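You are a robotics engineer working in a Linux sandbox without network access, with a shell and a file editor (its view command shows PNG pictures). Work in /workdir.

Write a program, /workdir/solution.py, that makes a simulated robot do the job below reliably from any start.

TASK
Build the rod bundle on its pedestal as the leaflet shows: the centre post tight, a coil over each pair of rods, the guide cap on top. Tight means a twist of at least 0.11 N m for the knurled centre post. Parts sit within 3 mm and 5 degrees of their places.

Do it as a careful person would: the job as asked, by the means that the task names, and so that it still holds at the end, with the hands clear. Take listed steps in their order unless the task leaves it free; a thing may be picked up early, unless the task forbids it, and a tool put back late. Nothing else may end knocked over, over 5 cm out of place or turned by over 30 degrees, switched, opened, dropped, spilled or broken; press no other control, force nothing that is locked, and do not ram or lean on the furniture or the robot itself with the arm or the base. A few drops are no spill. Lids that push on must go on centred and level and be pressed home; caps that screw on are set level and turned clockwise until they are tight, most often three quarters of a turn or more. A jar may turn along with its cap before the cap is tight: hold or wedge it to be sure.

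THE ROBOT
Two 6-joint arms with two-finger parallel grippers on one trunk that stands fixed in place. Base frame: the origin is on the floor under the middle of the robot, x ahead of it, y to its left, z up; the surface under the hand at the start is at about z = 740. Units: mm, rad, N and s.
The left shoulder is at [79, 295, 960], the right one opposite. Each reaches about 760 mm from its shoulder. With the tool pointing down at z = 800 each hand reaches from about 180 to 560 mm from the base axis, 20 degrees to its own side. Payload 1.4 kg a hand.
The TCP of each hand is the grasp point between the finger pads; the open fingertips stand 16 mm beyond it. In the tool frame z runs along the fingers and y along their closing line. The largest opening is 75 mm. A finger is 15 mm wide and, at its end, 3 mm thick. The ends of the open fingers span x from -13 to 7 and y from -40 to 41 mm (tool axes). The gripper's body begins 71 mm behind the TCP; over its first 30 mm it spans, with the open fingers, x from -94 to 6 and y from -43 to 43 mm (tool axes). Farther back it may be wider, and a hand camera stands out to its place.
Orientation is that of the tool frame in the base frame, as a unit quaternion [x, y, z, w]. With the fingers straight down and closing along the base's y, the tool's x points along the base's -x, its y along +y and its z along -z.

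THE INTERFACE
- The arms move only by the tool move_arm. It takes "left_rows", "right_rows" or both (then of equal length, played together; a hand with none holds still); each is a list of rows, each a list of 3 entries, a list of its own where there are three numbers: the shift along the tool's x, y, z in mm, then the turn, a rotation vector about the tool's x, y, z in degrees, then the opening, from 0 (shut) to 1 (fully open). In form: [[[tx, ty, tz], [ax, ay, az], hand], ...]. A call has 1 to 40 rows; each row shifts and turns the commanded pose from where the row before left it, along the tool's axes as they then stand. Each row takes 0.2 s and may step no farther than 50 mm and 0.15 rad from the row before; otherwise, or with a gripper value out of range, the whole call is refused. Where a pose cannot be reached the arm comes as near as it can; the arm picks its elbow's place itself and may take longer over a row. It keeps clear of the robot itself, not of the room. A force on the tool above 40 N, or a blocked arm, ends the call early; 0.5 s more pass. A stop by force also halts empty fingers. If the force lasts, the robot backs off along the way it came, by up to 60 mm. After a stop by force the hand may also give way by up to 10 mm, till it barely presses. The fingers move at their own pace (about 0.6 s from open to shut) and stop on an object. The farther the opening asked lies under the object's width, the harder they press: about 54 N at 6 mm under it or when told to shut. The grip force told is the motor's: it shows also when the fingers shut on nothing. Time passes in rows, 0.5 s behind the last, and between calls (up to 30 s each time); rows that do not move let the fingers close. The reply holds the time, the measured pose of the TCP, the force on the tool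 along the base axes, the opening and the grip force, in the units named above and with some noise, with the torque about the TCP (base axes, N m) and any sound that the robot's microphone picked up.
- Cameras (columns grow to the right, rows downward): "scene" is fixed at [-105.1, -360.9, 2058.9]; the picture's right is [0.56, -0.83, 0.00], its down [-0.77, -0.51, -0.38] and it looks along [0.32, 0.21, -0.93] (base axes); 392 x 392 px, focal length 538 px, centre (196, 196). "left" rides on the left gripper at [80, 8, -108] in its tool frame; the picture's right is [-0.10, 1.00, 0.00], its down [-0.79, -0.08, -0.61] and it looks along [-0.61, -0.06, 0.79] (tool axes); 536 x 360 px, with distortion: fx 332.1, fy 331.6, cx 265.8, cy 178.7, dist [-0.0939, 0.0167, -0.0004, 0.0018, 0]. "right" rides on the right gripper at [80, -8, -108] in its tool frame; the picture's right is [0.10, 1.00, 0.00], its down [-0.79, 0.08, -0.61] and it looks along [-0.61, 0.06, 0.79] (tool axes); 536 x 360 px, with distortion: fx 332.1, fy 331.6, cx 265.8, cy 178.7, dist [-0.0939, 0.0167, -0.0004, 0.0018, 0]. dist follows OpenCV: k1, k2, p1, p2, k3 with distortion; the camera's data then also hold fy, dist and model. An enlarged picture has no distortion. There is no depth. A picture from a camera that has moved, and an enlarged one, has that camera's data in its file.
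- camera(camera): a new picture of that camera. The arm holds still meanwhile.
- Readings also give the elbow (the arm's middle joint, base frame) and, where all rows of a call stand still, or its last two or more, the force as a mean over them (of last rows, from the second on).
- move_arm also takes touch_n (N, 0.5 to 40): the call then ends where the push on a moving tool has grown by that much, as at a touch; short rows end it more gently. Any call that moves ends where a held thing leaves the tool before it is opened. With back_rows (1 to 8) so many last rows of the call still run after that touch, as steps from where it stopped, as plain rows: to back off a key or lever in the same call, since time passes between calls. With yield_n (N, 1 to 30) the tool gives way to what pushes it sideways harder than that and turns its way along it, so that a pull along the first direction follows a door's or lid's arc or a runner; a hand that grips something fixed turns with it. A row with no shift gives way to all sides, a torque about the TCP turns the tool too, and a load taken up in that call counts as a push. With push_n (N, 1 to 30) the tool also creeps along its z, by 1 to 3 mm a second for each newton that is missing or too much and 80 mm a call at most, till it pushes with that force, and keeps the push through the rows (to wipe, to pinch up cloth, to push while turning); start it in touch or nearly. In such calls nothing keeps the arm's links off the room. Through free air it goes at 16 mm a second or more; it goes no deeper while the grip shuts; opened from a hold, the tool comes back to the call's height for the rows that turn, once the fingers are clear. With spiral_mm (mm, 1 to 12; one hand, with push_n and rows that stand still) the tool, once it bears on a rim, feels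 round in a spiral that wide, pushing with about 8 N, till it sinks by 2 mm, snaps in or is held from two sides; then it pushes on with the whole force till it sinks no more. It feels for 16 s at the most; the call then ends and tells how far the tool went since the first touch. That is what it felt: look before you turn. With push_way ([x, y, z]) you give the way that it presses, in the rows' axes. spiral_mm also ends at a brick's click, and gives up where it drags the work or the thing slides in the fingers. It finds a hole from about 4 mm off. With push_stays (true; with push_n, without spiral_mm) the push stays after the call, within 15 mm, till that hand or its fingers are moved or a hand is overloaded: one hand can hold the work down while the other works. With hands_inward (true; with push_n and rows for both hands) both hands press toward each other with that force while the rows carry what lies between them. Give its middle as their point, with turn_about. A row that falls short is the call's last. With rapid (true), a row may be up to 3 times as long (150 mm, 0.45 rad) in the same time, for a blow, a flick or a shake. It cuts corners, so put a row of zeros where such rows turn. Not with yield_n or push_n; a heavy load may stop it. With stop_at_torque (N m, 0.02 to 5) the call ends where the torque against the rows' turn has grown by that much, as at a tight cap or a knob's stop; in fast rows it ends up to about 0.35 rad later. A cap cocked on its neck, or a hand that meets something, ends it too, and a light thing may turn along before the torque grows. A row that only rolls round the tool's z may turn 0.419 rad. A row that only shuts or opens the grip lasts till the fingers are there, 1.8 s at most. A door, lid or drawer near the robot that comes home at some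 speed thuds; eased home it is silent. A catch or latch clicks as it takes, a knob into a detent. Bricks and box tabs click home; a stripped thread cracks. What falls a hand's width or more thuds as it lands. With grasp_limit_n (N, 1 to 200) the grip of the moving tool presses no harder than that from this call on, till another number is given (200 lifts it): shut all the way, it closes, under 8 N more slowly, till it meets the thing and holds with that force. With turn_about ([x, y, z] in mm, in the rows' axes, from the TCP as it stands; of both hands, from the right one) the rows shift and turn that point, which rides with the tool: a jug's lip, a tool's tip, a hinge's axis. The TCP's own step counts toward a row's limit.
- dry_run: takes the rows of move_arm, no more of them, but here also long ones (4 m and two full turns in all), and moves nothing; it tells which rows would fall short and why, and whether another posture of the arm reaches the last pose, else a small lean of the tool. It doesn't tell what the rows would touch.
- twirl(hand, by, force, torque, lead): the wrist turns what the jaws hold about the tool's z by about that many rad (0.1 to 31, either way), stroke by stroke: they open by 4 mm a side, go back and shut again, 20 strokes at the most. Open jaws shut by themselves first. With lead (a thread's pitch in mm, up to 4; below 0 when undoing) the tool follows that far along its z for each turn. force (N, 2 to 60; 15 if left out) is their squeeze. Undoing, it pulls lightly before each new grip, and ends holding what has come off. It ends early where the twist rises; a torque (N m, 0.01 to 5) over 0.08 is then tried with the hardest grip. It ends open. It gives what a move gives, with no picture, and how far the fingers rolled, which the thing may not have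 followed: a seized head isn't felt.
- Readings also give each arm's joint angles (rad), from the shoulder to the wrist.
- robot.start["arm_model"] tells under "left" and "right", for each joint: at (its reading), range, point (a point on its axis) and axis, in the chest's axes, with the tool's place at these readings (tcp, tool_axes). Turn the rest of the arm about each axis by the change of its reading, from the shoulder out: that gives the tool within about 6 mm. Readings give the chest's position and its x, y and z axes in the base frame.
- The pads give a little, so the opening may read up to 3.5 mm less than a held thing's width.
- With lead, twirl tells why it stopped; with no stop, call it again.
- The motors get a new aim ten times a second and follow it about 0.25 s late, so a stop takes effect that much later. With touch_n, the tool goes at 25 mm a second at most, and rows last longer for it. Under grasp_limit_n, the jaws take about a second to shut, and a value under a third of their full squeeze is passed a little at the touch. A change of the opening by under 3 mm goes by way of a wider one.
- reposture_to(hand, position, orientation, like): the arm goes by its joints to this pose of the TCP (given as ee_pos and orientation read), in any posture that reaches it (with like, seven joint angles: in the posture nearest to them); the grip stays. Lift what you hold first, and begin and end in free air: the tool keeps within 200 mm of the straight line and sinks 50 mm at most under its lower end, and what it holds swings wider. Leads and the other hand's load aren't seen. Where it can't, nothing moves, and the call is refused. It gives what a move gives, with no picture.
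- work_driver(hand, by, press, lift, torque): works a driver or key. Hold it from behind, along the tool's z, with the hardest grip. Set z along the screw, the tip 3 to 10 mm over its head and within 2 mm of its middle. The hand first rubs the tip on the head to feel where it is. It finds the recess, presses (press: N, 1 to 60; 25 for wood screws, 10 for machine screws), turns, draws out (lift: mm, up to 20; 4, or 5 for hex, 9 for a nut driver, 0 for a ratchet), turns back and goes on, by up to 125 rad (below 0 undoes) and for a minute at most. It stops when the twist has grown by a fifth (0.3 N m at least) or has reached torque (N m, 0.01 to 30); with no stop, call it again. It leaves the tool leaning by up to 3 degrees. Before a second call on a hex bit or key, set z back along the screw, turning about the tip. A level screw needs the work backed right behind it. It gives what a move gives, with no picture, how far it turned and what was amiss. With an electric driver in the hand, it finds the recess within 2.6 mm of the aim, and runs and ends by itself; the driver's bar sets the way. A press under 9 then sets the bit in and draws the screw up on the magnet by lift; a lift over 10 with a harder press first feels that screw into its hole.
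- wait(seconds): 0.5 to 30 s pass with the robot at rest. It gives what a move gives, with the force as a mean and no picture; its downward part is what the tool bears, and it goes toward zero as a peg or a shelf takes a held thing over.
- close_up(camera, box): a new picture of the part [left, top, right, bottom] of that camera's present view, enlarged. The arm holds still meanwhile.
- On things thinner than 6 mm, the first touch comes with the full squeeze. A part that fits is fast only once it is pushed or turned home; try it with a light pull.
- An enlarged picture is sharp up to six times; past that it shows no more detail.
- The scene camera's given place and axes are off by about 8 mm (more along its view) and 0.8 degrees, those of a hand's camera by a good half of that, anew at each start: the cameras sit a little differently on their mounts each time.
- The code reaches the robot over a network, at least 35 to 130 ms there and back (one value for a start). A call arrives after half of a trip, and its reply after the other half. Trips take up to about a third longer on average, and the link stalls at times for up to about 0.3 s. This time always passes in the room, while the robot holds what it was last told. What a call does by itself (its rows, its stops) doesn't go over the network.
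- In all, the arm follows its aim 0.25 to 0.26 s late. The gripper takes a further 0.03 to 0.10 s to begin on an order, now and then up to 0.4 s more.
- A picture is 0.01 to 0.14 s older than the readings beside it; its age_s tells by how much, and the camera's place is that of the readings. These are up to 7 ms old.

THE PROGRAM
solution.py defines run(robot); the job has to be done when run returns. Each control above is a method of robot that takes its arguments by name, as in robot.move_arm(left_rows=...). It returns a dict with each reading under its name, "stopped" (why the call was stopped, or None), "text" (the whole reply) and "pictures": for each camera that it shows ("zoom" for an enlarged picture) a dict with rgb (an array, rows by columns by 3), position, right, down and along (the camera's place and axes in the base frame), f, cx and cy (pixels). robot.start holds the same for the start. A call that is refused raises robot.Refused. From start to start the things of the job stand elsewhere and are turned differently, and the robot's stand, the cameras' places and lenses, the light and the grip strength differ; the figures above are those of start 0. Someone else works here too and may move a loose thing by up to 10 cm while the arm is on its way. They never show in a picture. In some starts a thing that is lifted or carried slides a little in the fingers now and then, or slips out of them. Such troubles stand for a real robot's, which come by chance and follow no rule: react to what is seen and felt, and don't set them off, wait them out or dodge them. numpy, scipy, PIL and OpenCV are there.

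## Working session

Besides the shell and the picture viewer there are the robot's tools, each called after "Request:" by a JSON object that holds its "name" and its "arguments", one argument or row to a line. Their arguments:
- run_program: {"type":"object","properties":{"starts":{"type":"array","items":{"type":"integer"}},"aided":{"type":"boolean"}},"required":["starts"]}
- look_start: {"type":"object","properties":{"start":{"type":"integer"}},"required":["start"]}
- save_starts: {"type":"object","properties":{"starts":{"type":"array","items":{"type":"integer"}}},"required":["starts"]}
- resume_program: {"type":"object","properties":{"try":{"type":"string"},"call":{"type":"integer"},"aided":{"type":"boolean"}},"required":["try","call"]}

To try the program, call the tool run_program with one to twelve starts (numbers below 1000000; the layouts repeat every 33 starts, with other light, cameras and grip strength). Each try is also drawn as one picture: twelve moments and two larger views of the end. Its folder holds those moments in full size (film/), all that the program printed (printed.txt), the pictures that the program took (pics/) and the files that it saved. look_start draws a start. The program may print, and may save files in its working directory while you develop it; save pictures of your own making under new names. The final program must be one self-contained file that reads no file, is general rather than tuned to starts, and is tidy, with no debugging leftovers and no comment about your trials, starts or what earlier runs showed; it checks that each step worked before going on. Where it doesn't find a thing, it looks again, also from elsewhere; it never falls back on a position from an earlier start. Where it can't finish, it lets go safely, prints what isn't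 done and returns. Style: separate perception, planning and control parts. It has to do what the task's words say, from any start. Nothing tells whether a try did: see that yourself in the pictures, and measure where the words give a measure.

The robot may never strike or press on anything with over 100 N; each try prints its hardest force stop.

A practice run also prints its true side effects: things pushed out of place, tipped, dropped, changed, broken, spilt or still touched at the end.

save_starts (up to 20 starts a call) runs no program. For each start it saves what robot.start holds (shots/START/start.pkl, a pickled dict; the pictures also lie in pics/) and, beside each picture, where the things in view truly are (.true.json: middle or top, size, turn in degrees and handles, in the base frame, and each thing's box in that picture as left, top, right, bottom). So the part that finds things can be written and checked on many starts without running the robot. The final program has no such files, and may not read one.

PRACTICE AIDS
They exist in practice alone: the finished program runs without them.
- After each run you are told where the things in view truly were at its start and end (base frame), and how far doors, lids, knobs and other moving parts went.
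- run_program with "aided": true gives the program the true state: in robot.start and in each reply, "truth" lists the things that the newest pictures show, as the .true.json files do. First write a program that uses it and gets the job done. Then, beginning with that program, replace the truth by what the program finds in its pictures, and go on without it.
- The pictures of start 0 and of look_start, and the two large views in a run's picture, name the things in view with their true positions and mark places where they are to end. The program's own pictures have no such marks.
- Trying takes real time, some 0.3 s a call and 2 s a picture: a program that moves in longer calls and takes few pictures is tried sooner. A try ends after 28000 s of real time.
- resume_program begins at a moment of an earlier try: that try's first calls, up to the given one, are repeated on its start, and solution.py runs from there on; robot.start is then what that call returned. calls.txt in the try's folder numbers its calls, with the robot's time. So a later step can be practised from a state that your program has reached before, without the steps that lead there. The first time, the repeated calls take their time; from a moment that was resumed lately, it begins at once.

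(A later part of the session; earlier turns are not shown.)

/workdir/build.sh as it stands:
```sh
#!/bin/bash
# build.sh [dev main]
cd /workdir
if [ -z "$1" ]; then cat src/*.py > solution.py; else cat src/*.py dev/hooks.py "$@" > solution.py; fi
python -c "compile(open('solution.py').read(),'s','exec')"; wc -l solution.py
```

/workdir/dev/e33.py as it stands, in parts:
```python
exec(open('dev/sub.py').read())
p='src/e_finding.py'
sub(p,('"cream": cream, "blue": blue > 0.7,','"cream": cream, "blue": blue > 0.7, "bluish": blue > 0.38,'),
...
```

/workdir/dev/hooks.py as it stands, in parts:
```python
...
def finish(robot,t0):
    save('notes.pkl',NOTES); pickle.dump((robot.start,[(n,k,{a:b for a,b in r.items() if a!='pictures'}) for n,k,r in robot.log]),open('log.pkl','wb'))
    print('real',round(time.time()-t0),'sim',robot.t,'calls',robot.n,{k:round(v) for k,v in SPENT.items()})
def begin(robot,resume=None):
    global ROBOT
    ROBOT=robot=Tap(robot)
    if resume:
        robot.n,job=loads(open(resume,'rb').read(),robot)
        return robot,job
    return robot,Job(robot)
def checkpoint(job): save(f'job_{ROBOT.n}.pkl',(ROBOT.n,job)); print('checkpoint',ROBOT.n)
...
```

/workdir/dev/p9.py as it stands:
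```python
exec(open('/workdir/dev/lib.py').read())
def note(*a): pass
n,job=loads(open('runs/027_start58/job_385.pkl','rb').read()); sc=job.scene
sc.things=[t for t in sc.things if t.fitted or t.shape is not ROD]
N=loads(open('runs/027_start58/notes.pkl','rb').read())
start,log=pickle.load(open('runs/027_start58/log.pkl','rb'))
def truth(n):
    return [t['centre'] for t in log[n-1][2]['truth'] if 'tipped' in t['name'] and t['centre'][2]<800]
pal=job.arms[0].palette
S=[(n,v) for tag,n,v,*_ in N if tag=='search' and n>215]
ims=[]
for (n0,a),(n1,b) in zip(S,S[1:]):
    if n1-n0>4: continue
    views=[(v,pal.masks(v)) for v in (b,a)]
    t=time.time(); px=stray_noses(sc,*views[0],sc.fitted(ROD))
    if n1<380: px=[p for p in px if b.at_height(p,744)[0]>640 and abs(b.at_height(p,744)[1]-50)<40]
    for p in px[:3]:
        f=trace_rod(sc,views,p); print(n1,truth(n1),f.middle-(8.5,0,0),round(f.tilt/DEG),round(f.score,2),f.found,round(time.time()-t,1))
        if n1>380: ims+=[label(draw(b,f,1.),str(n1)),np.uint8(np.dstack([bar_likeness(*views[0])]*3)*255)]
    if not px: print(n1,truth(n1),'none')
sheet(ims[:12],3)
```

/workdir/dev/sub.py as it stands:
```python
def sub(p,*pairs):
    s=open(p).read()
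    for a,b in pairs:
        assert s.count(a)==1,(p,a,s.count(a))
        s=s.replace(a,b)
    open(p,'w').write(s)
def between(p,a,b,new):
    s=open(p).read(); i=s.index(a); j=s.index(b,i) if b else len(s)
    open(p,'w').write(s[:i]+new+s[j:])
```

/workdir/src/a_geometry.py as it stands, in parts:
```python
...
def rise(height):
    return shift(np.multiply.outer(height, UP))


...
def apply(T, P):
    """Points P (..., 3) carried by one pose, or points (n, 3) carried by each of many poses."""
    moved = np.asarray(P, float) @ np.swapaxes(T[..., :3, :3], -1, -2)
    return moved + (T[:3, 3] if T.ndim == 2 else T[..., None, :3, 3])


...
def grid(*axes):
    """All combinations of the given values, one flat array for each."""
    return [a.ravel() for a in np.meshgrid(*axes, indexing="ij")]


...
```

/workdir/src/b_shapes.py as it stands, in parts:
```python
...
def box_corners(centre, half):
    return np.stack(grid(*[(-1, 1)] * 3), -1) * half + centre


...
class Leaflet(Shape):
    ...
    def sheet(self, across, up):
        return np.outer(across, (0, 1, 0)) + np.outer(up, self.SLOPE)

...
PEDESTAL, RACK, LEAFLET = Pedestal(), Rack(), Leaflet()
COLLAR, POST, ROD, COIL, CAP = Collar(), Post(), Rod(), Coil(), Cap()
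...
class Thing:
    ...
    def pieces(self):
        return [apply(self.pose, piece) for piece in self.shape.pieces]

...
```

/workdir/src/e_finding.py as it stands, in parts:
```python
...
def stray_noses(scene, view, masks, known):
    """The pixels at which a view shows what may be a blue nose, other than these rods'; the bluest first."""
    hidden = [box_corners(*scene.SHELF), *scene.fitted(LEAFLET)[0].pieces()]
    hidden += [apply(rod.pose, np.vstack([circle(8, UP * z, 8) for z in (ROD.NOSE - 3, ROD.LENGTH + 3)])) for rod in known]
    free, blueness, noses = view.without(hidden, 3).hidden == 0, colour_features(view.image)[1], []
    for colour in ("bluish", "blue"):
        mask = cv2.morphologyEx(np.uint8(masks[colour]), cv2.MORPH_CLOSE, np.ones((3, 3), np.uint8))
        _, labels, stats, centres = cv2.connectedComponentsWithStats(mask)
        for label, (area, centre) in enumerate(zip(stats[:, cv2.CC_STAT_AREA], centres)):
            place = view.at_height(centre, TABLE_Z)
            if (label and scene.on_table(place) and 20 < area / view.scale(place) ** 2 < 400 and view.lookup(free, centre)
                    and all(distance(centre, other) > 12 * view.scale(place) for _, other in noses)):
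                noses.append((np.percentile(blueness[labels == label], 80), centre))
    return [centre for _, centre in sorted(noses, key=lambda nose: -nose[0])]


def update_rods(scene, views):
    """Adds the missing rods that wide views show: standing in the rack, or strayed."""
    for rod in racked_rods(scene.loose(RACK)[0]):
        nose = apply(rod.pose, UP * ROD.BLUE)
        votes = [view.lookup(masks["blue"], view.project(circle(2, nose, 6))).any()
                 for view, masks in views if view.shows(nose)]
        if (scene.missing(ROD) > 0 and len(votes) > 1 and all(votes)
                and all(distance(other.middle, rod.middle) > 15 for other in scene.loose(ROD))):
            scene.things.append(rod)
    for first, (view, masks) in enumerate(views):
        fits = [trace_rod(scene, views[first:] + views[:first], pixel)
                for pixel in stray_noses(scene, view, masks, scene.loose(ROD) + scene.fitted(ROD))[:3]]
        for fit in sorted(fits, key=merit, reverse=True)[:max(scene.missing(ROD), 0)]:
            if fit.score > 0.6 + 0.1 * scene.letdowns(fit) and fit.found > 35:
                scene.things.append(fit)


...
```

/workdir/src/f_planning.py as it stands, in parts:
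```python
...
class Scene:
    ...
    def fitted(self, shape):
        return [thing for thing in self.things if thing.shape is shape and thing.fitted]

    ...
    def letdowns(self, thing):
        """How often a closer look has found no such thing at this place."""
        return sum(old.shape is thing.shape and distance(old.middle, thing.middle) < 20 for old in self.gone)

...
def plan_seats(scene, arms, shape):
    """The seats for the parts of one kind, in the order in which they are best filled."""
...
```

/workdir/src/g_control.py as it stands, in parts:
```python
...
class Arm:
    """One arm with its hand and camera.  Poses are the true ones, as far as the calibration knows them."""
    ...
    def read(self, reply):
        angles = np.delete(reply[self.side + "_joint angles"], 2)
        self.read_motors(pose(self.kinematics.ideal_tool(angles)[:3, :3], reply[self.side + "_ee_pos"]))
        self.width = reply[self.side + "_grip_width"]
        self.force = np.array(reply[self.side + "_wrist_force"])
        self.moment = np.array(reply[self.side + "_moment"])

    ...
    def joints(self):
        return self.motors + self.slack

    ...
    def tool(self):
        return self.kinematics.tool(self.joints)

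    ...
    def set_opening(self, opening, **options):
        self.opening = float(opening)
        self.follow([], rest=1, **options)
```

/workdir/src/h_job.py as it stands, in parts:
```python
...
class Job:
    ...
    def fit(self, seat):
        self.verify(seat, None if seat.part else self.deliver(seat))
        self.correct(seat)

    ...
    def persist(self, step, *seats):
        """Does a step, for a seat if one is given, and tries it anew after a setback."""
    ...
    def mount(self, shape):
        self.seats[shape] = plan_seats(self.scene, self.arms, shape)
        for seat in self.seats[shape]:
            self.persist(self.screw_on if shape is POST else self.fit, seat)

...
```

```bash
cd /workdir && cat > dev/e34.py <<'E'
exec(open('dev/sub.py').read())
p='src/e_finding.py'
sub(p,('''    hidden = [box_corners(*scene.SHELF), *scene.fitted(LEAFLET)[0].pieces()]
''','''    print_area = LEAFLET.sheet(*grid((-LEAFLET.WIDTH / 2, LEAFLET.WIDTH / 2), (25, LEAFLET.LENGTH)))
    hidden = [box_corners(*scene.SHELF), apply(scene.fitted(LEAFLET)[0].pose, print_area)]
'''),
('''            if fit.score > 0.6 + 0.1 * scene.letdowns(fit) and fit.found > 35:''',
'''            if fit.score > 0.65 + 0.1 * scene.letdowns(fit) and fit.found > 45:'''))
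E
python dev/e34.py && python dev/p9.py
cat > dev/m5.py <<'E'
DROPS=[0.0,0.5,0.9,0.3,0.7,1.0,0.2,0.6]
def run(robot):
    t0=time.time(); robot,job=begin(robot)
    todo=[]
    travel=Arm.travel
    def dropping(arm,scene,goal,opening=None):
        if todo and arm.held is not None and arm.held.shape is ROD:
            f=todo.pop()
            part=arm.joints+(goal-arm.joints)*f
            T=arm.kinematics.tool(part); top=max(T[2,3],arm.tool[2,3],arm.kinematics.tool(goal)[2,3]+(25 if f>0.4 else 0))
            travel(arm,scene,arm.kinematics.joints(rise(top-T[2,3])@T))
            arm.set_opening(14); arm.set_opening(0); note('DROPPED',f,arm.load)
        travel(arm,scene,goal,opening)
    Arm.travel=dropping
    try:
        job.persist(job.prepare); checkpoint(job)
        for t in job.scene.things: note('stock',t)
        job.mount(COLLAR); checkpoint(job)
        job.seats[ROD]=plan_seats(job.scene,job.arms,ROD)
        for seat,f in list(zip(job.seats[ROD],DROPS))[:5]:
            todo[:]=[f]
            try: job.persist(job.fit,seat)
            except Unfinished as e: print('UNFINISHED',e)
            checkpoint(job)
            if robot.t>900: break
    except Exception: traceback.print_exc(file=sys.stdout)
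    finish(robot,t0)
E
./build.sh dev/m5.py
```

```text
221 [[666.0, 106.0, 744.0]] [673.22 105.11 742.96] 89 0.77 72 0.1
223 [[666.0, 106.0, 744.0]] none
225 [[666.0, 106.0, 744.0]] none
227 [[666.0, 106.0, 744.0]] [650.28  84.32 758.66] 74 0.8 60 0.1
229 [[666.0, 106.0, 744.0]] [653.15  92.3  754.32] 76 0.78 51 0.1
231 [[666.0, 106.0, 744.0]] none
233 [[666.0, 106.0, 744.0]] none
236 [[666.0, 106.0, 744.0]] [567.87 134.03 793.52] 43 0.9 77 0.1
295 [[666.0, 106.0, 744.0]] [666.87 105.34 743.6 ] 85 0.88 86 0.1
404 [[642.0, 78.0, 744.0]] [642.41  78.21 744.68] 93 0.93 88 0.1
422 [[602.0, 114.0, 744.0]] [604.77 115.69 741.82] 89 0.81 83 0.1
440 [[576.0, 127.0, 744.0]] [ 607.52 -270.    758.09] 103 0.6 35 0.1
454 [[597.0, 136.0, 744.0]] none
456 [[597.0, 136.0, 744.0]] [597.39 136.51 742.89] 89 0.91 86 0.1
474 [[615.0, 143.0, 744.0]] [617.85 140.14 743.93] 93 0.88 74 0.1
474 [[615.0, 143.0, 744.0]] [398.1    6.99 747.61] 95 0.67 37 0.2
474 [[615.0, 143.0, 744.0]] [ 563.17 -112.77  768.08] 72 0.73 37 0.3
482 [[615.0, 143.0, 744.0]] none
484 [[615.0, 143.0, 744.0]] [616.05 144.74 744.61] 94 0.95 98 0.1
2792 solution.py
```

Request:
{"name": "run_program", "arguments": {
  "starts": [38],
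  "aided": true
}}

```text
start 38: the program ran to its end; ended at 798 s after 428 calls; force stops 0; side effects: none; picture: runs/028_start38/film.png
truly, at the start (base frame, mm): rod collar middle [382.0, -282.0, 780.0], turned -118.0 degrees; blue-tipped rod middle [467.0, 169.0, 810.0], turned -79.0 degrees; blue-tipped rod middle [474.0, 131.0, 810.0], turned -79.0 degrees; blue-tipped rod middle [482.0, 94.0, 810.0], turned -79.0 degrees; blue-tipped rod middle [489.0, 57.0, 810.0], turned -79.0 degrees; blue-tipped rod middle [510.0, 177.0, 810.0], turned -79.0 degrees; blue-tipped rod middle [517.0, 140.0, 810.0], turned -79.0 degrees; blue-tipped rod middle [525.0, 103.0, 810.0], turned -79.0 degrees; blue-tipped rod middle [532.0, 66.0, 810.0], turned -79.0 degrees; tied copper coil middle [406.0, 272.0, 757.0], turned 107.0 degrees; tied copper coil middle [344.0, -158.0, 757.0], turned 74.0 degrees; tied copper coil middle [599.0, 407.0, 757.0], turned 61.0 degrees; tied copper coil middle [299.0, -1.0, 757.0], turned -163.0 degrees; guide cap middle [576.0, -474.0, 757.0], turned -93.0 degrees; knurled centre post middle [529.0, -269.0, 780.0], turned -103.0 degrees; rod board middle [472.0, 112.0, 753.0], turned -79.0 degrees
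truly, at the end (base frame, mm): rod collar middle [480.0, -110.0, 805.0], turned -90.0 degrees; blue-tipped rod middle [557.0, -26.0, 748.0], turned -174.0 degrees; blue-tipped rod middle [508.0, -120.0, 846.0], turned -152.0 degrees; blue-tipped rod middle [490.0, -138.0, 846.0], turned -77.0 degrees; blue-tipped rod middle [472.0, 74.0, 770.0], turned 137.0 degrees; blue-tipped rod middle [451.0, -120.0, 846.0], turned -57.0 degrees; blue-tipped rod middle [470.0, -138.0, 846.0], turned -2.0 degrees; blue-tipped rod middle [577.0, -10.0, 748.0], turned -142.0 degrees; blue-tipped rod middle [593.0, -128.0, 744.0], turned -24.0 degrees; tied copper coil middle [406.0, 272.0, 757.0], turned 107.0 degrees; tied copper coil middle [344.0, -158.0, 757.0], turned 74.0 degrees; tied copper coil middle [599.0, 407.0, 757.0], turned 61.0 degrees; tied copper coil middle [299.0, -1.0, 757.0], turned -163.0 degrees; guide cap middle [576.0, -474.0, 757.0], turned -93.0 degrees; knurled centre post middle [529.0, -269.0, 780.0], turned -103.0 degrees; setting pedestal middle [480.0, -110.0, 761.0], turned -90.0 degrees
: rack [495.4 117.  755.6] tilt 0.4 sc 0.50/88
Setback: the rack isn't seen clearly
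[371 683s] rack: rack [497.4 116.6 757. ] tilt 0.2 sc 1.00/86
[371 683s] grasp: left cost 6.8 w 7/31 pitch 30 h 82 rod [472.  130.7 809.9] tilt 0.0 sc 0.79/62
[373 691s] above: rod [474.8 130.3 809.9] tilt 0.9 sc 0.07/6 [ 3.  -1.3 -0.  -0.9 -0.2 -0. ]
Setback: the rod isn't seen where it was
[375 694s] search: 
[377 696s] search: 
[381 706s] stray1: rod [498.1 113.9 769.8] tilt 90.3 sc 0.92/98
[381 706s] stray2: rod [498.1 113.9 769.8] tilt 90.3 sc 0.92/98
[381 706s] grasp: left cost 11.9 w 7/31 pitch -50 h 107 rod [498.1 113.9 769.8] tilt 90.3 sc 0.92/101
[383 713s] above: rod [496.4 114.3 769.6] tilt 91.0 sc 0.84/73 [-0.6  1.1 -0.  -0.7  0.7 -0. ]
[388 719s] closed: 1.69 6.30 [ 0.7 -0.1  2.1 -0.4 -0.9 -0.2]
[394 729s] swung: rod [493.2 125.7 873.9] tilt 59.8 sc 0.64/28 6.40
[394 729s] held: rod [493.3 125.6 873.9] tilt 59.9 sc 0.59/26 [-0.   0.   0.  -0.  -0.1 -0. ]
[394 729s] place: rod [487.5  56.3 750.1] 0 4.05
[397 735s] DROPPED: 0.70 rod [484.4  85.6 870.1] tilt 17.5 sc 0.59/26
Setback: the rod slipped out of the fingers
[402 741s] search: 
[404 743s] search: 
[409 761s] stray1: rod [ 391.9 -172.   748.8] tilt 91.9 sc 0.72/56
[409 761s] stray2: rod [ 391.9 -172.   748.8] tilt 91.9 sc 0.72/56
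[409 761s] grasp: right cost 16.1 w 7/17 pitch -50 h 47 rod [ 391.9 -172.   748.8] tilt 91.9 sc 0.72/75
[411 772s] above: rod [ 389.8 -168.5  744.3] tilt 89.5 sc 1.00/44 [ 7.  -1.1  3.9  0.6 -2.4  0. ]
[417 779s] closed: 1.36 6.30 [ 1.3  2.   2.  -0.1 -0.1  0.2]
[419 782s] place: rod [ 449.7 -117.9  785.9] 8 10.15
[421 791s] held: rod [ 452.3 -118.3  889.5] tilt 0.5 sc 0.71/44 [-0.3 -0.   0.1 -0.   0.4 -0.5]
[421 791s] see: collar [ 480.4 -109.1  807. ] tilt 0.4 sc 0.93/154 [ 2.5 -1.4  1.4 -0.3 -0.2 -0.4]
[422 793s] peck: [ -2.2  -0.7 -10.4] [ 2.5  3.3 -0.6]
[423 793s] held: rod [ 451.5 -118.7  857. ] tilt 0.7 sc 0.78/43 [0.7 0.  0.5 0.  1.  0.3]
[423 793s] see: collar [ 479.4 -107.9  806.6] tilt 0.4 sc 0.93/176 [ 1.6 -0.1  1.  -0.3 -0.1 -0.3]
[424 795s] sink: [ 0.5 -2.9  9.6] 8.00 [ 0.  -0.8  1.7]
[428 798s] see: pedestal [ 479.6 -107.3  758.2] tilt 0.2 sc 0.96/89 [ 1.6  0.2  2.2 -0.1 -0.  -0.1]
[428 798s] see: collar [ 477.6 -107.3  805.4] tilt 0.3 sc 0.94/176 [-0.2  0.5 -0.2 -0.2 -0.   0. ]
[428 798s] confirm: rod [ 449.4 -117.7  845.9] tilt 0.3 sc 0.82/46 [ 0.   0.1 -0.  -0.3 -0.   0. ] 0.22 True
checkpoint 428
real 1259 sim 798.2 calls 428 {'move_arm': 917, 'close_up': 161}
```

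```bash
cd /workdir && grep -v " see: \| tip: \| held: " runs/028_start38/printed.txt | cut -c1-170
```

```text
[12 16s] fingers: 1.00 [-1.2  1.8  3.9]
[24 34s] fingers: 1.00 [ 1.3 -0.7 -8.1]
[38 55s] calibrated: right 11 pedestal [ 479.8 -108.2  756. ] tilt 0.0 sc 1.00/0
[53 75s] calibrated: left 18 pedestal [ 477.9 -107.5  756. ] tilt 0.0 sc 1.00/0
checkpoint 53
[53 75s] stock: pedestal [ 477.9 -107.5  756. ] tilt 0.0 sc 1.00/0
[53 75s] stock: leaflet [ 704.8 -107.6  873.4] tilt 0.0 sc 0.00/0
[53 75s] stock: collar [ 380.2 -278.9  781.8] tilt 1.9 sc 0.86/257
[53 75s] stock: post [ 530.9 -264.4  774.7] tilt 1.0 sc 0.96/106
[53 75s] stock: cap [ 572.6 -465.8  760.9] tilt 0.3 sc 0.79/206
[53 75s] stock: coil [ 341.5 -155.4  761.2] tilt 1.0 sc 1.00/57
[53 75s] stock: coil [401.2 273.1 761.6] tilt 2.8 sc 1.00/60
[53 75s] stock: coil [296.9  -1.2 759.9] tilt 0.7 sc 0.98/59
[53 75s] stock: coil [591.7 408.5 759.7] tilt 0.8 sc 1.00/76
[53 75s] stock: rack [496.8 120.4 757.6] tilt 0.0 sc 1.00/86
[53 75s] stock: rod [487.   60.1 810.6] tilt 0.0 sc 0.00/0
[53 75s] stock: rod [479.2  97.2 810.6] tilt 0.0 sc 0.00/0
[53 75s] stock: rod [471.4 134.4 810.6] tilt 0.0 sc 0.00/0
[53 75s] stock: rod [463.6 171.6 810.6] tilt 0.0 sc 0.00/0
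[53 75s] stock: rod [530.1  69.1 810.6] tilt 0.0 sc 0.00/0
[53 75s] stock: rod [522.3 106.3 810.6] tilt 0.0 sc 0.00/0
[53 75s] stock: rod [514.5 143.5 810.6] tilt 0.0 sc 0.00/0
[53 75s] stock: rod [506.6 180.7 810.6] tilt 0.0 sc 0.00/0
[56 86s] inspect: collar [ 381.9 -280.3  780.4] tilt 0.2 sc 0.95/249
[56 86s] grasp: right cost 2.3 w 24/48 pitch 10 h 13 collar [ 381.9 -280.3  780.4] tilt 0.2 sc 0.95/257
[58 89s] above: collar [ 381.  -280.8  779.4] tilt 0.2 sc 0.83/233 [ 0.8 -0.5 -1.   0.  -0.2 -0.1]
[61 93s] closed: 1.59 23.20 [-0.7  0.2 -1.  -0.  -0.1 -0.1]
[63 96s] place: collar [ 477.9 -107.5  806. ] 0 0.71
[66 104s] peck: [ 3.1 -0.5 -0.3] [3.8 2.  2.6]
[67 104s] miss: [ 5.2 -1.7  0. ] 0.58 False
[68 106s] peck: [-0.6 -0.4 -8.3] [ 4.3  0.8 -0.5]
[69 107s] sink: [-0.2 -0.2  0.8] 0.00 [-0.8 -0.1  1.4]
[73 111s] confirm: collar [ 477.9 -107.8  805.6] tilt 0.3 sc 0.81/228 [-0.1 -0.3  0.1  0.2 -0.2  0.5] 0.18 True
checkpoint 73
[75 117s] rack: rack [498.1 123.7 756.3] tilt 0.2 sc 0.95/42
[75 117s] grasp: right cost 6.1 w 7/23 pitch 30 h 82 rod [488.6  63.4 809.1] tilt 0.0 sc 0.00/0
[77 124s] above: rod [485.1  58.4 808.7] tilt 0.2 sc 0.93/67 [-3.7 -5.2 -0.3 -0.2  0.1  0. ]
[81 129s] closed: 1.55 6.30 [ 0.3 -1.   1.5  0.1  0.2  0.2]
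[83 131s] place: rod [ 488.1 -136.   786. ] 0 3.23
[86 135s] DROPPED: 0.00 rod [485.4  56.  891. ] tilt 1.0 sc 0.00/0
Setback: the rod slipped out of the fingers
[92 147s] confirm: rod [ 487.8 -135.5  846. ] tilt 0.3 sc 0.21/20 [-0.   0.5 -0.  -0.2 -0.  -0. ] 0.22 True
[94 152s] confirm: rod [ 487.8 -136.3  846. ] tilt 0.5 sc 0.27/25 [ 0.1  0.1  0.   0.2 -0.1 -0. ] 0.22 True
[96 154s] confirm: rod [ 487.1 -136.5  846. ] tilt 1.0 sc 0.10/8 [-0.1 -0.   0.   0.2 -0.6 -0. ] 0.22 True
[98 159s] confirm: rod [ 487.8 -136.2  846. ] tilt 0.2 sc 0.13/9 [-0.1 -0.1  0.  -0.   0.   0. ] 0.22 True
[100 164s] confirm: rod [ 488.1 -136.2  846. ] tilt 0.3 sc 0.15/12 [-0.1  0.  -0.   0.1  0.3 -0. ] 0.22 True
Setback: the rod isn't in its place
[102 166s] search: 
[104 172s] search: 
[106 175s] search: 
[106 175s] grasp: right cost 6.5 w 7/23 pitch 30 h 82 rod [480.6 100.5 809.2] tilt 0.0 sc 0.00/0
[108 181s] above: rod [480.1  96.9 808.8] tilt 1.5 sc 0.87/69 [ 0.8 -2.6 -0.4  0.9 -1.2  0. ]
[112 186s] closed: 1.23 5.90 [ 1.5  0.7  0.6  0.1  0.4 -0. ]
[114 189s] place: rod [ 488.1 -136.   786. ] 0 3.11
[117 196s] peck: [-0.1 -0.1 -9.8] [4.3 1.7 1.4]
[119 198s] sink: [ 0.5  1.3 -0.7] 0.00 [ 1.8 -0.3  4.5]
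[123 201s] confirm: rod [ 487.2 -136.6  845.9] tilt 1.1 sc 0.85/70 [ 0.  -0.1 -0.2  0.3 -0.7 -0. ] 0.22 True
checkpoint 123
[125 208s] grasp: left cost 8.7 w 7/31 pitch 40 h 64 rod [464.5 174.8 809.5] tilt 0.0 sc 0.00/0
[127 211s] above: rod [461.5 173.1 809.2] tilt 0.0 sc 0.91/83 [-3.  -1.7 -0.3  0.  -0.  -0. ]
[132 216s] closed: 1.66 6.70 [-1.7  0.8  0.3 -0.   0.  -0. ]
[134 219s] place: rod [ 506.4 -117.1  786.2] 8 5.76
[137 227s] DROPPED: 0.50 rod [523.7  36.9 917.5] tilt 1.1 sc 0.00/0
Setback: the rod slipped out of the fingers
[144 242s] confirm: rod [ 506.2 -116.2  846.1] tilt 1.1 sc 0.38/18 [ 0.  -0.1  0.  -1.2  0.  -0. ] 0.22 True
[146 245s] confirm: rod [ 506.3 -117.8  846.4] tilt 0.6 sc 0.35/25 [-0.  -0.1  0.2  0.5  0.2  0. ] 0.22 True
[148 248s] confirm: rod [ 505.2 -117.2  846.1] tilt 1.2 sc 0.22/16 [-0.   0.1 -0.1 -0.  -0.9  0. ] 0.22 True
[150 251s] confirm: rod [ 505.1 -117.6  846. ] tilt 1.3 sc 0.35/25 [-0.1  0.1 -0.1  0.4 -1.   0. ] 0.22 True
[152 255s] confirm: rod [ 506.2 -117.3  846.2] tilt 0.4 sc 0.22/16 [ 0.1 -0.   0.  -0.1 -0.1  0. ] 0.22 True
Setback: the rod isn't in its place
[154 257s] search: 
[156 260s] search: 
[157 267s] grasp: left cost 10.7 w 7/31 pitch 50 h 64 rod [472.6 137.6 809.4] tilt 0.0 sc 0.00/0
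[159 272s] above: rod [470.4 133.6 809. ] tilt 2.1 sc 0.90/78 [-0.  -3.7 -0.3  0.3 -2.1  0. ]
[164 277s] closed: 0.41 6.70 [-0.9 -0.5 -0.7  0.1 -0.2 -0.1]
[166 280s] place: rod [ 506.4 -117.1  786.2] 8 7.95
[169 289s] peck: [ 0.1  0.5 -3.6] [-1.6  1.2  4.7]
[170 290s] more: [ 1.9 -0.9 -3.9] [ 1.1 -0.1  5.7]
[171 290s] miss: [ 2.7 -0.3  0. ] -0.08 False
[172 292s] peck: [ 2.4 -0.3 -5.1] [-3.1  2.5  1.4]
[173 292s] miss: [ 1.  -2.2 -0. ] 0.14 True
[174 295s] peck: [ 1.2 -1.2 -9.9] [ 3.5 -2.8  1.2]
[176 296s] sink: [ 1.3 -1.8  7.6] 8.00 [ 1.3 -1.5  2.6]
[180 300s] confirm: rod [ 505.5 -115.7  845.6] tilt 1.5 sc 0.98/81 [ 0.   0.1 -0.6 -1.4 -0.6  0. ] 0.22 True
checkpoint 180
[182 307s] grasp: right cost 9.8 w 7/31 pitch 40 h 64 rod [531.6  72.7 809.1] tilt 0.0 sc 0.00/0
[184 313s] above: rod [531.5  69.7 809.7] tilt 2.3 sc 0.93/85 [ 0.6 -0.7  0.7  2.2 -0.7  0. ]
[188 318s] closed: 1.96 6.60 [ 1.8  0.4  0.5 -0.3 -0.4  0.1]
[190 321s] place: rod [ 468.6 -136.2  785.9] 8 6.22
[193 328s] DROPPED: 0.90 rod [ 481.6 -113.5  919. ] tilt 0.3 sc 0.00/0
Setback: the rod slipped out of the fingers
[199 338s] confirm: rod [ 468.8 -136.1  845.9] tilt 0.4 sc 0.28/26 [-0.2 -0.1  0.  -0.4  0.6  0. ] 0.22 True
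[201 342s] confirm: rod [ 468.8 -136.5  846. ] tilt 0.4 sc 0.35/28 [ 0.1  0.1  0.1  0.2  0.4 -0. ] 0.22 True
[203 348s] confirm: rod [ 467.3 -136.4  845.9] tilt 0.9 sc 0.14/12 [-0.3 -0.  -0.   0.  -0.7  0. ] 0.22 True
[205 351s] confirm: rod [ 468.5 -136.3  845.9] tilt 0.1 sc 0.16/12 [-0.   0.   0.  -0.1  0.2 -0. ] 0.22 True
[207 356s] confirm: rod [ 468.5 -135.7  846. ] tilt 0.6 sc 0.48/34 [ 0.1 -0.1  0.1 -0.8  0.2  0. ] 0.22 True
Setback: the rod isn't in its place
[209 358s] search: 
[211 363s] search: 
[212 368s] grasp: left cost 10.8 w 7/31 pitch 50 h 64 rod [507.5 184.1 809.5] tilt 0.0 sc 0.00/0
[214 374s] above: rod [505.  186.5 809.7] tilt 2.1 sc 0.87/74 [-2.   0.3  0.2 -2.  -0.5 -0. ]
[219 379s] closed: 1.86 6.50 [ 0.1  0.8  1.9 -0.1 -0.2  0.3]
[221 382s] place: rod [ 468.6 -136.2  785.9] 0 8.08
[224 394s] peck: [ 2.8 -1.8 -1.6] [ 3.3 -5.8  7.1]
[225 394s] miss: [ 0.6 -3.6 -0. ] -0.16 True
[226 396s] peck: [ 0.5 -2.7 -3.9] [ 0.7 -1.7  6.1]
[227 397s] more: [ 0.6 -3.  -3.5] [ 0.5 -3.3  6.6]
[228 397s] miss: [ 1.4 -1.9 -0. ] 0.06 True
[229 399s] peck: [ 3.  -0.7 -3.4] [ 3.3 -6.6  7.1]
[230 400s] more: [ 3.4 -0.1 -3.9] [ 1.2 -3.8  8.3]
[231 400s] grounded: rod [ 471.7 -134.2  865.2] tilt 9.2 sc 0.92/35 [-10.5   0.4   5.4]
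[231 400s] miss: [-6.1  1.1  0. ] -0.36 False
[232 402s] place: rod [ 468.6 -136.2  785.9] 0 11.34
[236 406s] peck: [-1.2 -2.5 -1.4] [ 2.4 -2.5  3.2]
[237 406s] miss: [-1.5 -4.3  0. ] 0.86 False
[238 409s] peck: [-0.3  5.6 -0.4] [-3.8  7.9  3.5]
[239 409s] miss: [2.6 7.5 0. ] -0.99 False
[240 411s] peck: [-0.1  5.8 -0.3] [ 1.6 -4.4  4.4]
[241 411s] miss: [-0.2  5.4 -0. ] -0.25 True
[242 414s] peck: [-1.8  4.  -2.4] [-0.6 -0.7  5.9]
[243 414s] miss: [-2.4  3.3  0. ] 0.21 False
[244 416s] peck: [ 2.3 -9.2 -0.2] [-2.9  4.   4.3]
[245 416s] miss: [  2.9 -10.6  -0. ] 0.14 True
[246 419s] peck: [ 1.1 -7.2 -5.5] [-2.7  3.5  4.6]
[247 419s] miss: [ 2.5 -6.4 -0. ] 0.56 True
[248 421s] peck: [ 2.4 -2.3 -4.9] [-0.2 -7.   5.3]
[249 422s] more: [ 3.8 -3.3 -4.9] [-0.8 -2.1  6. ]
[251 423s] sink: [ 7.7 -5.7 11.4] 0.00 [-4.3  4.1  8. ]
[252 425s] place: rod [ 468.6 -136.2  785.9] 8 12.57
[256 429s] peck: [-0.1 -0.9 -5.8] [-1.7  1.4  5.1]
[257 429s] miss: [-0. -1. -0.] 0.05 True
[258 432s] peck: [ 1.9  0.4 -4. ] [-1.6  0.1  5.8]
[259 433s] more: [ 2.3  0.6 -4.2] [-0.2 -2.9  8.8]
[261 434s] sink: [ 2.7  1.1 14.5] 8.00 [-2.7  0.   4.9]
[265 438s] confirm: rod [ 468.5 -135.8  846.1] tilt 0.1 sc 0.58/47 [ 0.   0.3  0.2 -0.2  0.2 -0. ] 0.22 True
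[268 443s] confirm: rod [ 468.3 -137.1  846. ] tilt 0.9 sc 0.30/26 [ 0.   0.1  0.   0.7 -0.   0. ] 0.22 True
[270 446s] confirm: rod [ 468.6 -136.1  845.9] tilt 0.1 sc 0.27/23 [ 0.1  0.1 -0.1 -0.2  0.3  0. ] 0.22 True
[272 449s] confirm: rod [ 468.6 -136.4  845.9] tilt 0.2 sc 0.12/10 [ 0.  -0.   0.   0.   0.2 -0. ] 0.22 True
[274 452s] confirm: rod [ 468.  -136.7  845.9] tilt 0.5 sc 0.16/13 [-0.2 -0.1 -0.   0.1 -0.2  0. ] 0.22 True
[277 460s] confirm: rod [ 467.8 -136.1  845.8] tilt 0.6 sc 0.37/35 [-0.2  0.2 -0.1 -0.2 -0.3  0. ] 0.22 True
Setback: the rod isn't in its place
[279 464s] search: 
[281 466s] search: 
[282 471s] grasp: left cost 10.7 w 7/31 pitch 50 h 64 rod [515.6 146.9 809.4] tilt 0.0 sc 0.00/0
[284 476s] above: rod [512.8 148.4 809.3] tilt 1.5 sc 0.90/77 [-2.5 -0.  -0.1 -1.4 -0.3 -0. ]
[289 482s] closed: 2.18 6.60 [ 1.9 -0.2  0.5 -0.1 -0.1 -0.2]
[291 484s] place: rod [ 468.6 -136.2  785.9] 0 7.53
[294 495s] peck: [ 1.7 -2.8 -2.5] [ 3.2 -4.8  4.8]
[295 495s] miss: [ 0.4 -2.6  0. ] -0.23 False
[296 498s] peck: [ -5.6   1.3 -14.8] [-4.4  9.2  1. ]
[298 500s] sink: [-3.7  1.3 -0.4] 0.00 [ 1.5 -7.4  5.4]
[302 503s] confirm: rod [ 467.9 -136.3  845.3] tilt 0.7 sc 0.95/93 [-0.  -0.  -0.6 -0.1 -0.4  0. ] 0.22 True
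checkpoint 302
[302 503s] grasp: left cost 10.7 w 7/31 pitch 50 h 64 rod [523.6 109.8 809.2] tilt 0.0 sc 0.00/0
[305 510s] above: rod [522.3 102.  808.1] tilt 0.9 sc 0.92/72 [-0.4 -7.9 -1.1 -0.1 -0.9 -0. ]
[308 514s] closed: 1.73 6.70 [ 0.4  0.3 -0.2 -0.6 -0.2  0.2]
[310 517s] place: rod [506.2 -97.6 786.2] 0 7.95
[313 521s] DROPPED: 0.30 rod [532.   34.6 894.2] tilt 7.4 sc 0.00/0
Setback: the rod slipped out of the fingers
[320 537s] confirm: rod [505.7 -98.  846.1] tilt 0.5 sc 0.32/29 [-0.1 -0.1 -0.1  0.2 -0.1 -0. ] 0.22 True
[322 540s] confirm: rod [505.9 -97.8 846.2] tilt 0.4 sc 0.16/15 [ 0.   0.  -0.   0.1 -0.1 -0. ] 0.22 True
[324 544s] confirm: rod [505.7 -97.5 846.3] tilt 0.4 sc 0.27/22 [-0.  -0.   0.1 -0.2 -0.2  0. ] 0.22 True
[326 547s] confirm: rod [506.1 -98.2 846.2] tilt 0.7 sc 0.18/13 [-0.1  0.1  0.   0.6  0.3  0. ] 0.22 True
[328 550s] confirm: rod [505.9 -97.7 846.2] tilt 0.2 sc 0.17/12 [-0.  -0.   0.  -0.1  0.  -0. ] 0.22 True
Setback: the rod isn't in its place
[330 552s] search: 
[332 557s] search: 
[336 573s] stray1: rod [566.  -70.8 774.3] tilt 60.0 sc 0.90/35
[336 573s] stray2: rod [566.  -70.8 774.3] tilt 60.0 sc 0.90/35
[336 573s] grasp: right cost 12.9 w 7/31 pitch -20 h 100 rod [566.  -70.8 774.3] tilt 60.0 sc 0.90/78
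[338 584s] above: rod [566.3 -70.1 774.2] tilt 61.0 sc 0.44/19 [-0.8 -0.4  0.3  0.2  1.  -0. ]
Setback: the rod isn't seen where it was
[344 598s] stray1: rod [525.3 -57.5 805.9] tilt 51.7 sc 0.59/34
[344 598s] stray2: rod [525.3 -57.5 805.9] tilt 51.7 sc 0.59/34
[345 605s] grasp: left cost 13.4 w 7/31 pitch 90 h 100 rod [525.3 -57.5 805.9] tilt 51.7 sc 0.59/78
[347 610s] above: rod [525.8 -55.3 803.7] tilt 51.7 sc 0.45/25 [ 0.3 -0.4 -3.1 -0.4  0.   0. ]
Setback: the rod isn't seen where it was
[351 617s] stray1: rod [611.3 -23.6 747.8] tilt 87.5 sc 0.62/60
[351 617s] stray2: rod [611.3 -23.6 747.8] tilt 87.5 sc 0.62/60
[355 629s] stray1: rod [555.8 -24.8 748.2] tilt 96.5 sc 0.85/72
[355 629s] stray2: rod [555.8 -24.8 748.2] tilt 96.5 sc 0.85/72
[357 637s] rack: rack [496.5 117.3 757.2] tilt 0.2 sc 0.45/83
Setback: the rack isn't seen clearly
[359 642s] rack: rack [496.1 117.1 757.4] tilt 0.1 sc 0.49/91
Setback: the rack isn't seen clearly
[361 651s] rack: rack [496.5 116.9 757. ] tilt 0.0 sc 0.50/91
Setback: the rack isn't seen clearly
UNFINISHED the rack isn't seen clearly
checkpoint 361
[363 657s] rack: rack [497.5 118.7 757.2] tilt 0.2 sc 0.50/92
Setback: the rack isn't seen clearly
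[365 664s] rack: rack [497.7 116.3 756.7] tilt 0.3 sc 1.00/93
[365 664s] grasp: left cost 6.8 w 7/31 pitch 30 h 82 rod [472.2 130.3 809.6] tilt 0.0 sc 0.79/62
[367 670s] above: rod [476.8 128.1 810.8] tilt 1.4 sc 0.30/25 [ 3.1 -2.3  1.2 -0.   1.4 -0. ]
Setback: the rod isn't seen where it was
[369 678s] rack: rack [495.4 117.  755.6] tilt 0.4 sc 0.50/88
Setback: the rack isn't seen clearly
[371 683s] rack: rack [497.4 116.6 757. ] tilt 0.2 sc 1.00/86
[371 683s] grasp: left cost 6.8 w 7/31 pitch 30 h 82 rod [472.  130.7 809.9] tilt 0.0 sc 0.79/62
[373 691s] above: rod [474.8 130.3 809.9] tilt 0.9 sc 0.07/6 [ 3.  -1.3 -0.  -0.9 -0.2 -0. ]
Setback: the rod isn't seen where it was
[375 694s] search: 
[377 696s] search: 
[381 706s] stray1: rod [498.1 113.9 769.8] tilt 90.3 sc 0.92/98
[381 706s] stray2: rod [498.1 113.9 769.8] tilt 90.3 sc 0.92/98
[381 706s] grasp: left cost 11.9 w 7/31 pitch -50 h 107 rod [498.1 113.9 769.8] tilt 90.3 sc 0.92/101
[383 713s] above: rod [496.4 114.3 769.6] tilt 91.0 sc 0.84/73 [-0.6  1.1 -0.  -0.7  0.7 -0. ]
[388 719s] closed: 1.69 6.30 [ 0.7 -0.1  2.1 -0.4 -0.9 -0.2]
[394 729s] swung: rod [493.2 125.7 873.9] tilt 59.8 sc 0.64/28 6.40
[394 729s] place: rod [487.5  56.3 750.1] 0 4.05
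[397 735s] DROPPED: 0.70 rod [484.4  85.6 870.1] tilt 17.5 sc 0.59/26
Setback: the rod slipped out of the fingers
[402 741s] search: 
[404 743s] search: 
[409 761s] stray1: rod [ 391.9 -172.   748.8] tilt 91.9 sc 0.72/56
[409 761s] stray2: rod [ 391.9 -172.   748.8] tilt 91.9 sc 0.72/56
[409 761s] grasp: right cost 16.1 w 7/17 pitch -50 h 47 rod [ 391.9 -172.   748.8] tilt 91.9 sc 0.72/75
[411 772s] above: rod [ 389.8 -168.5  744.3] tilt 89.5 sc 1.00/44 [ 7.  -1.1  3.9  0.6 -2.4  0. ]
[417 779s] closed: 1.36 6.30 [ 1.3  2.   2.  -0.1 -0.1  0.2]
[419 782s] place: rod [ 449.7 -117.9  785.9] 8 10.15
[422 793s] peck: [ -2.2  -0.7 -10.4] [ 2.5  3.3 -0.6]
[424 795s] sink: [ 0.5 -2.9  9.6] 8.00 [ 0.  -0.8  1.7]
[428 798s] confirm: rod [ 449.4 -117.7  845.9] tilt 0.3 sc 0.82/46 [ 0.   0.1 -0.  -0.3 -0.   0. ] 0.22 True
checkpoint 428
real 1259 sim 798.2 calls 428 {'move_arm': 917, 'close_up': 161}
```

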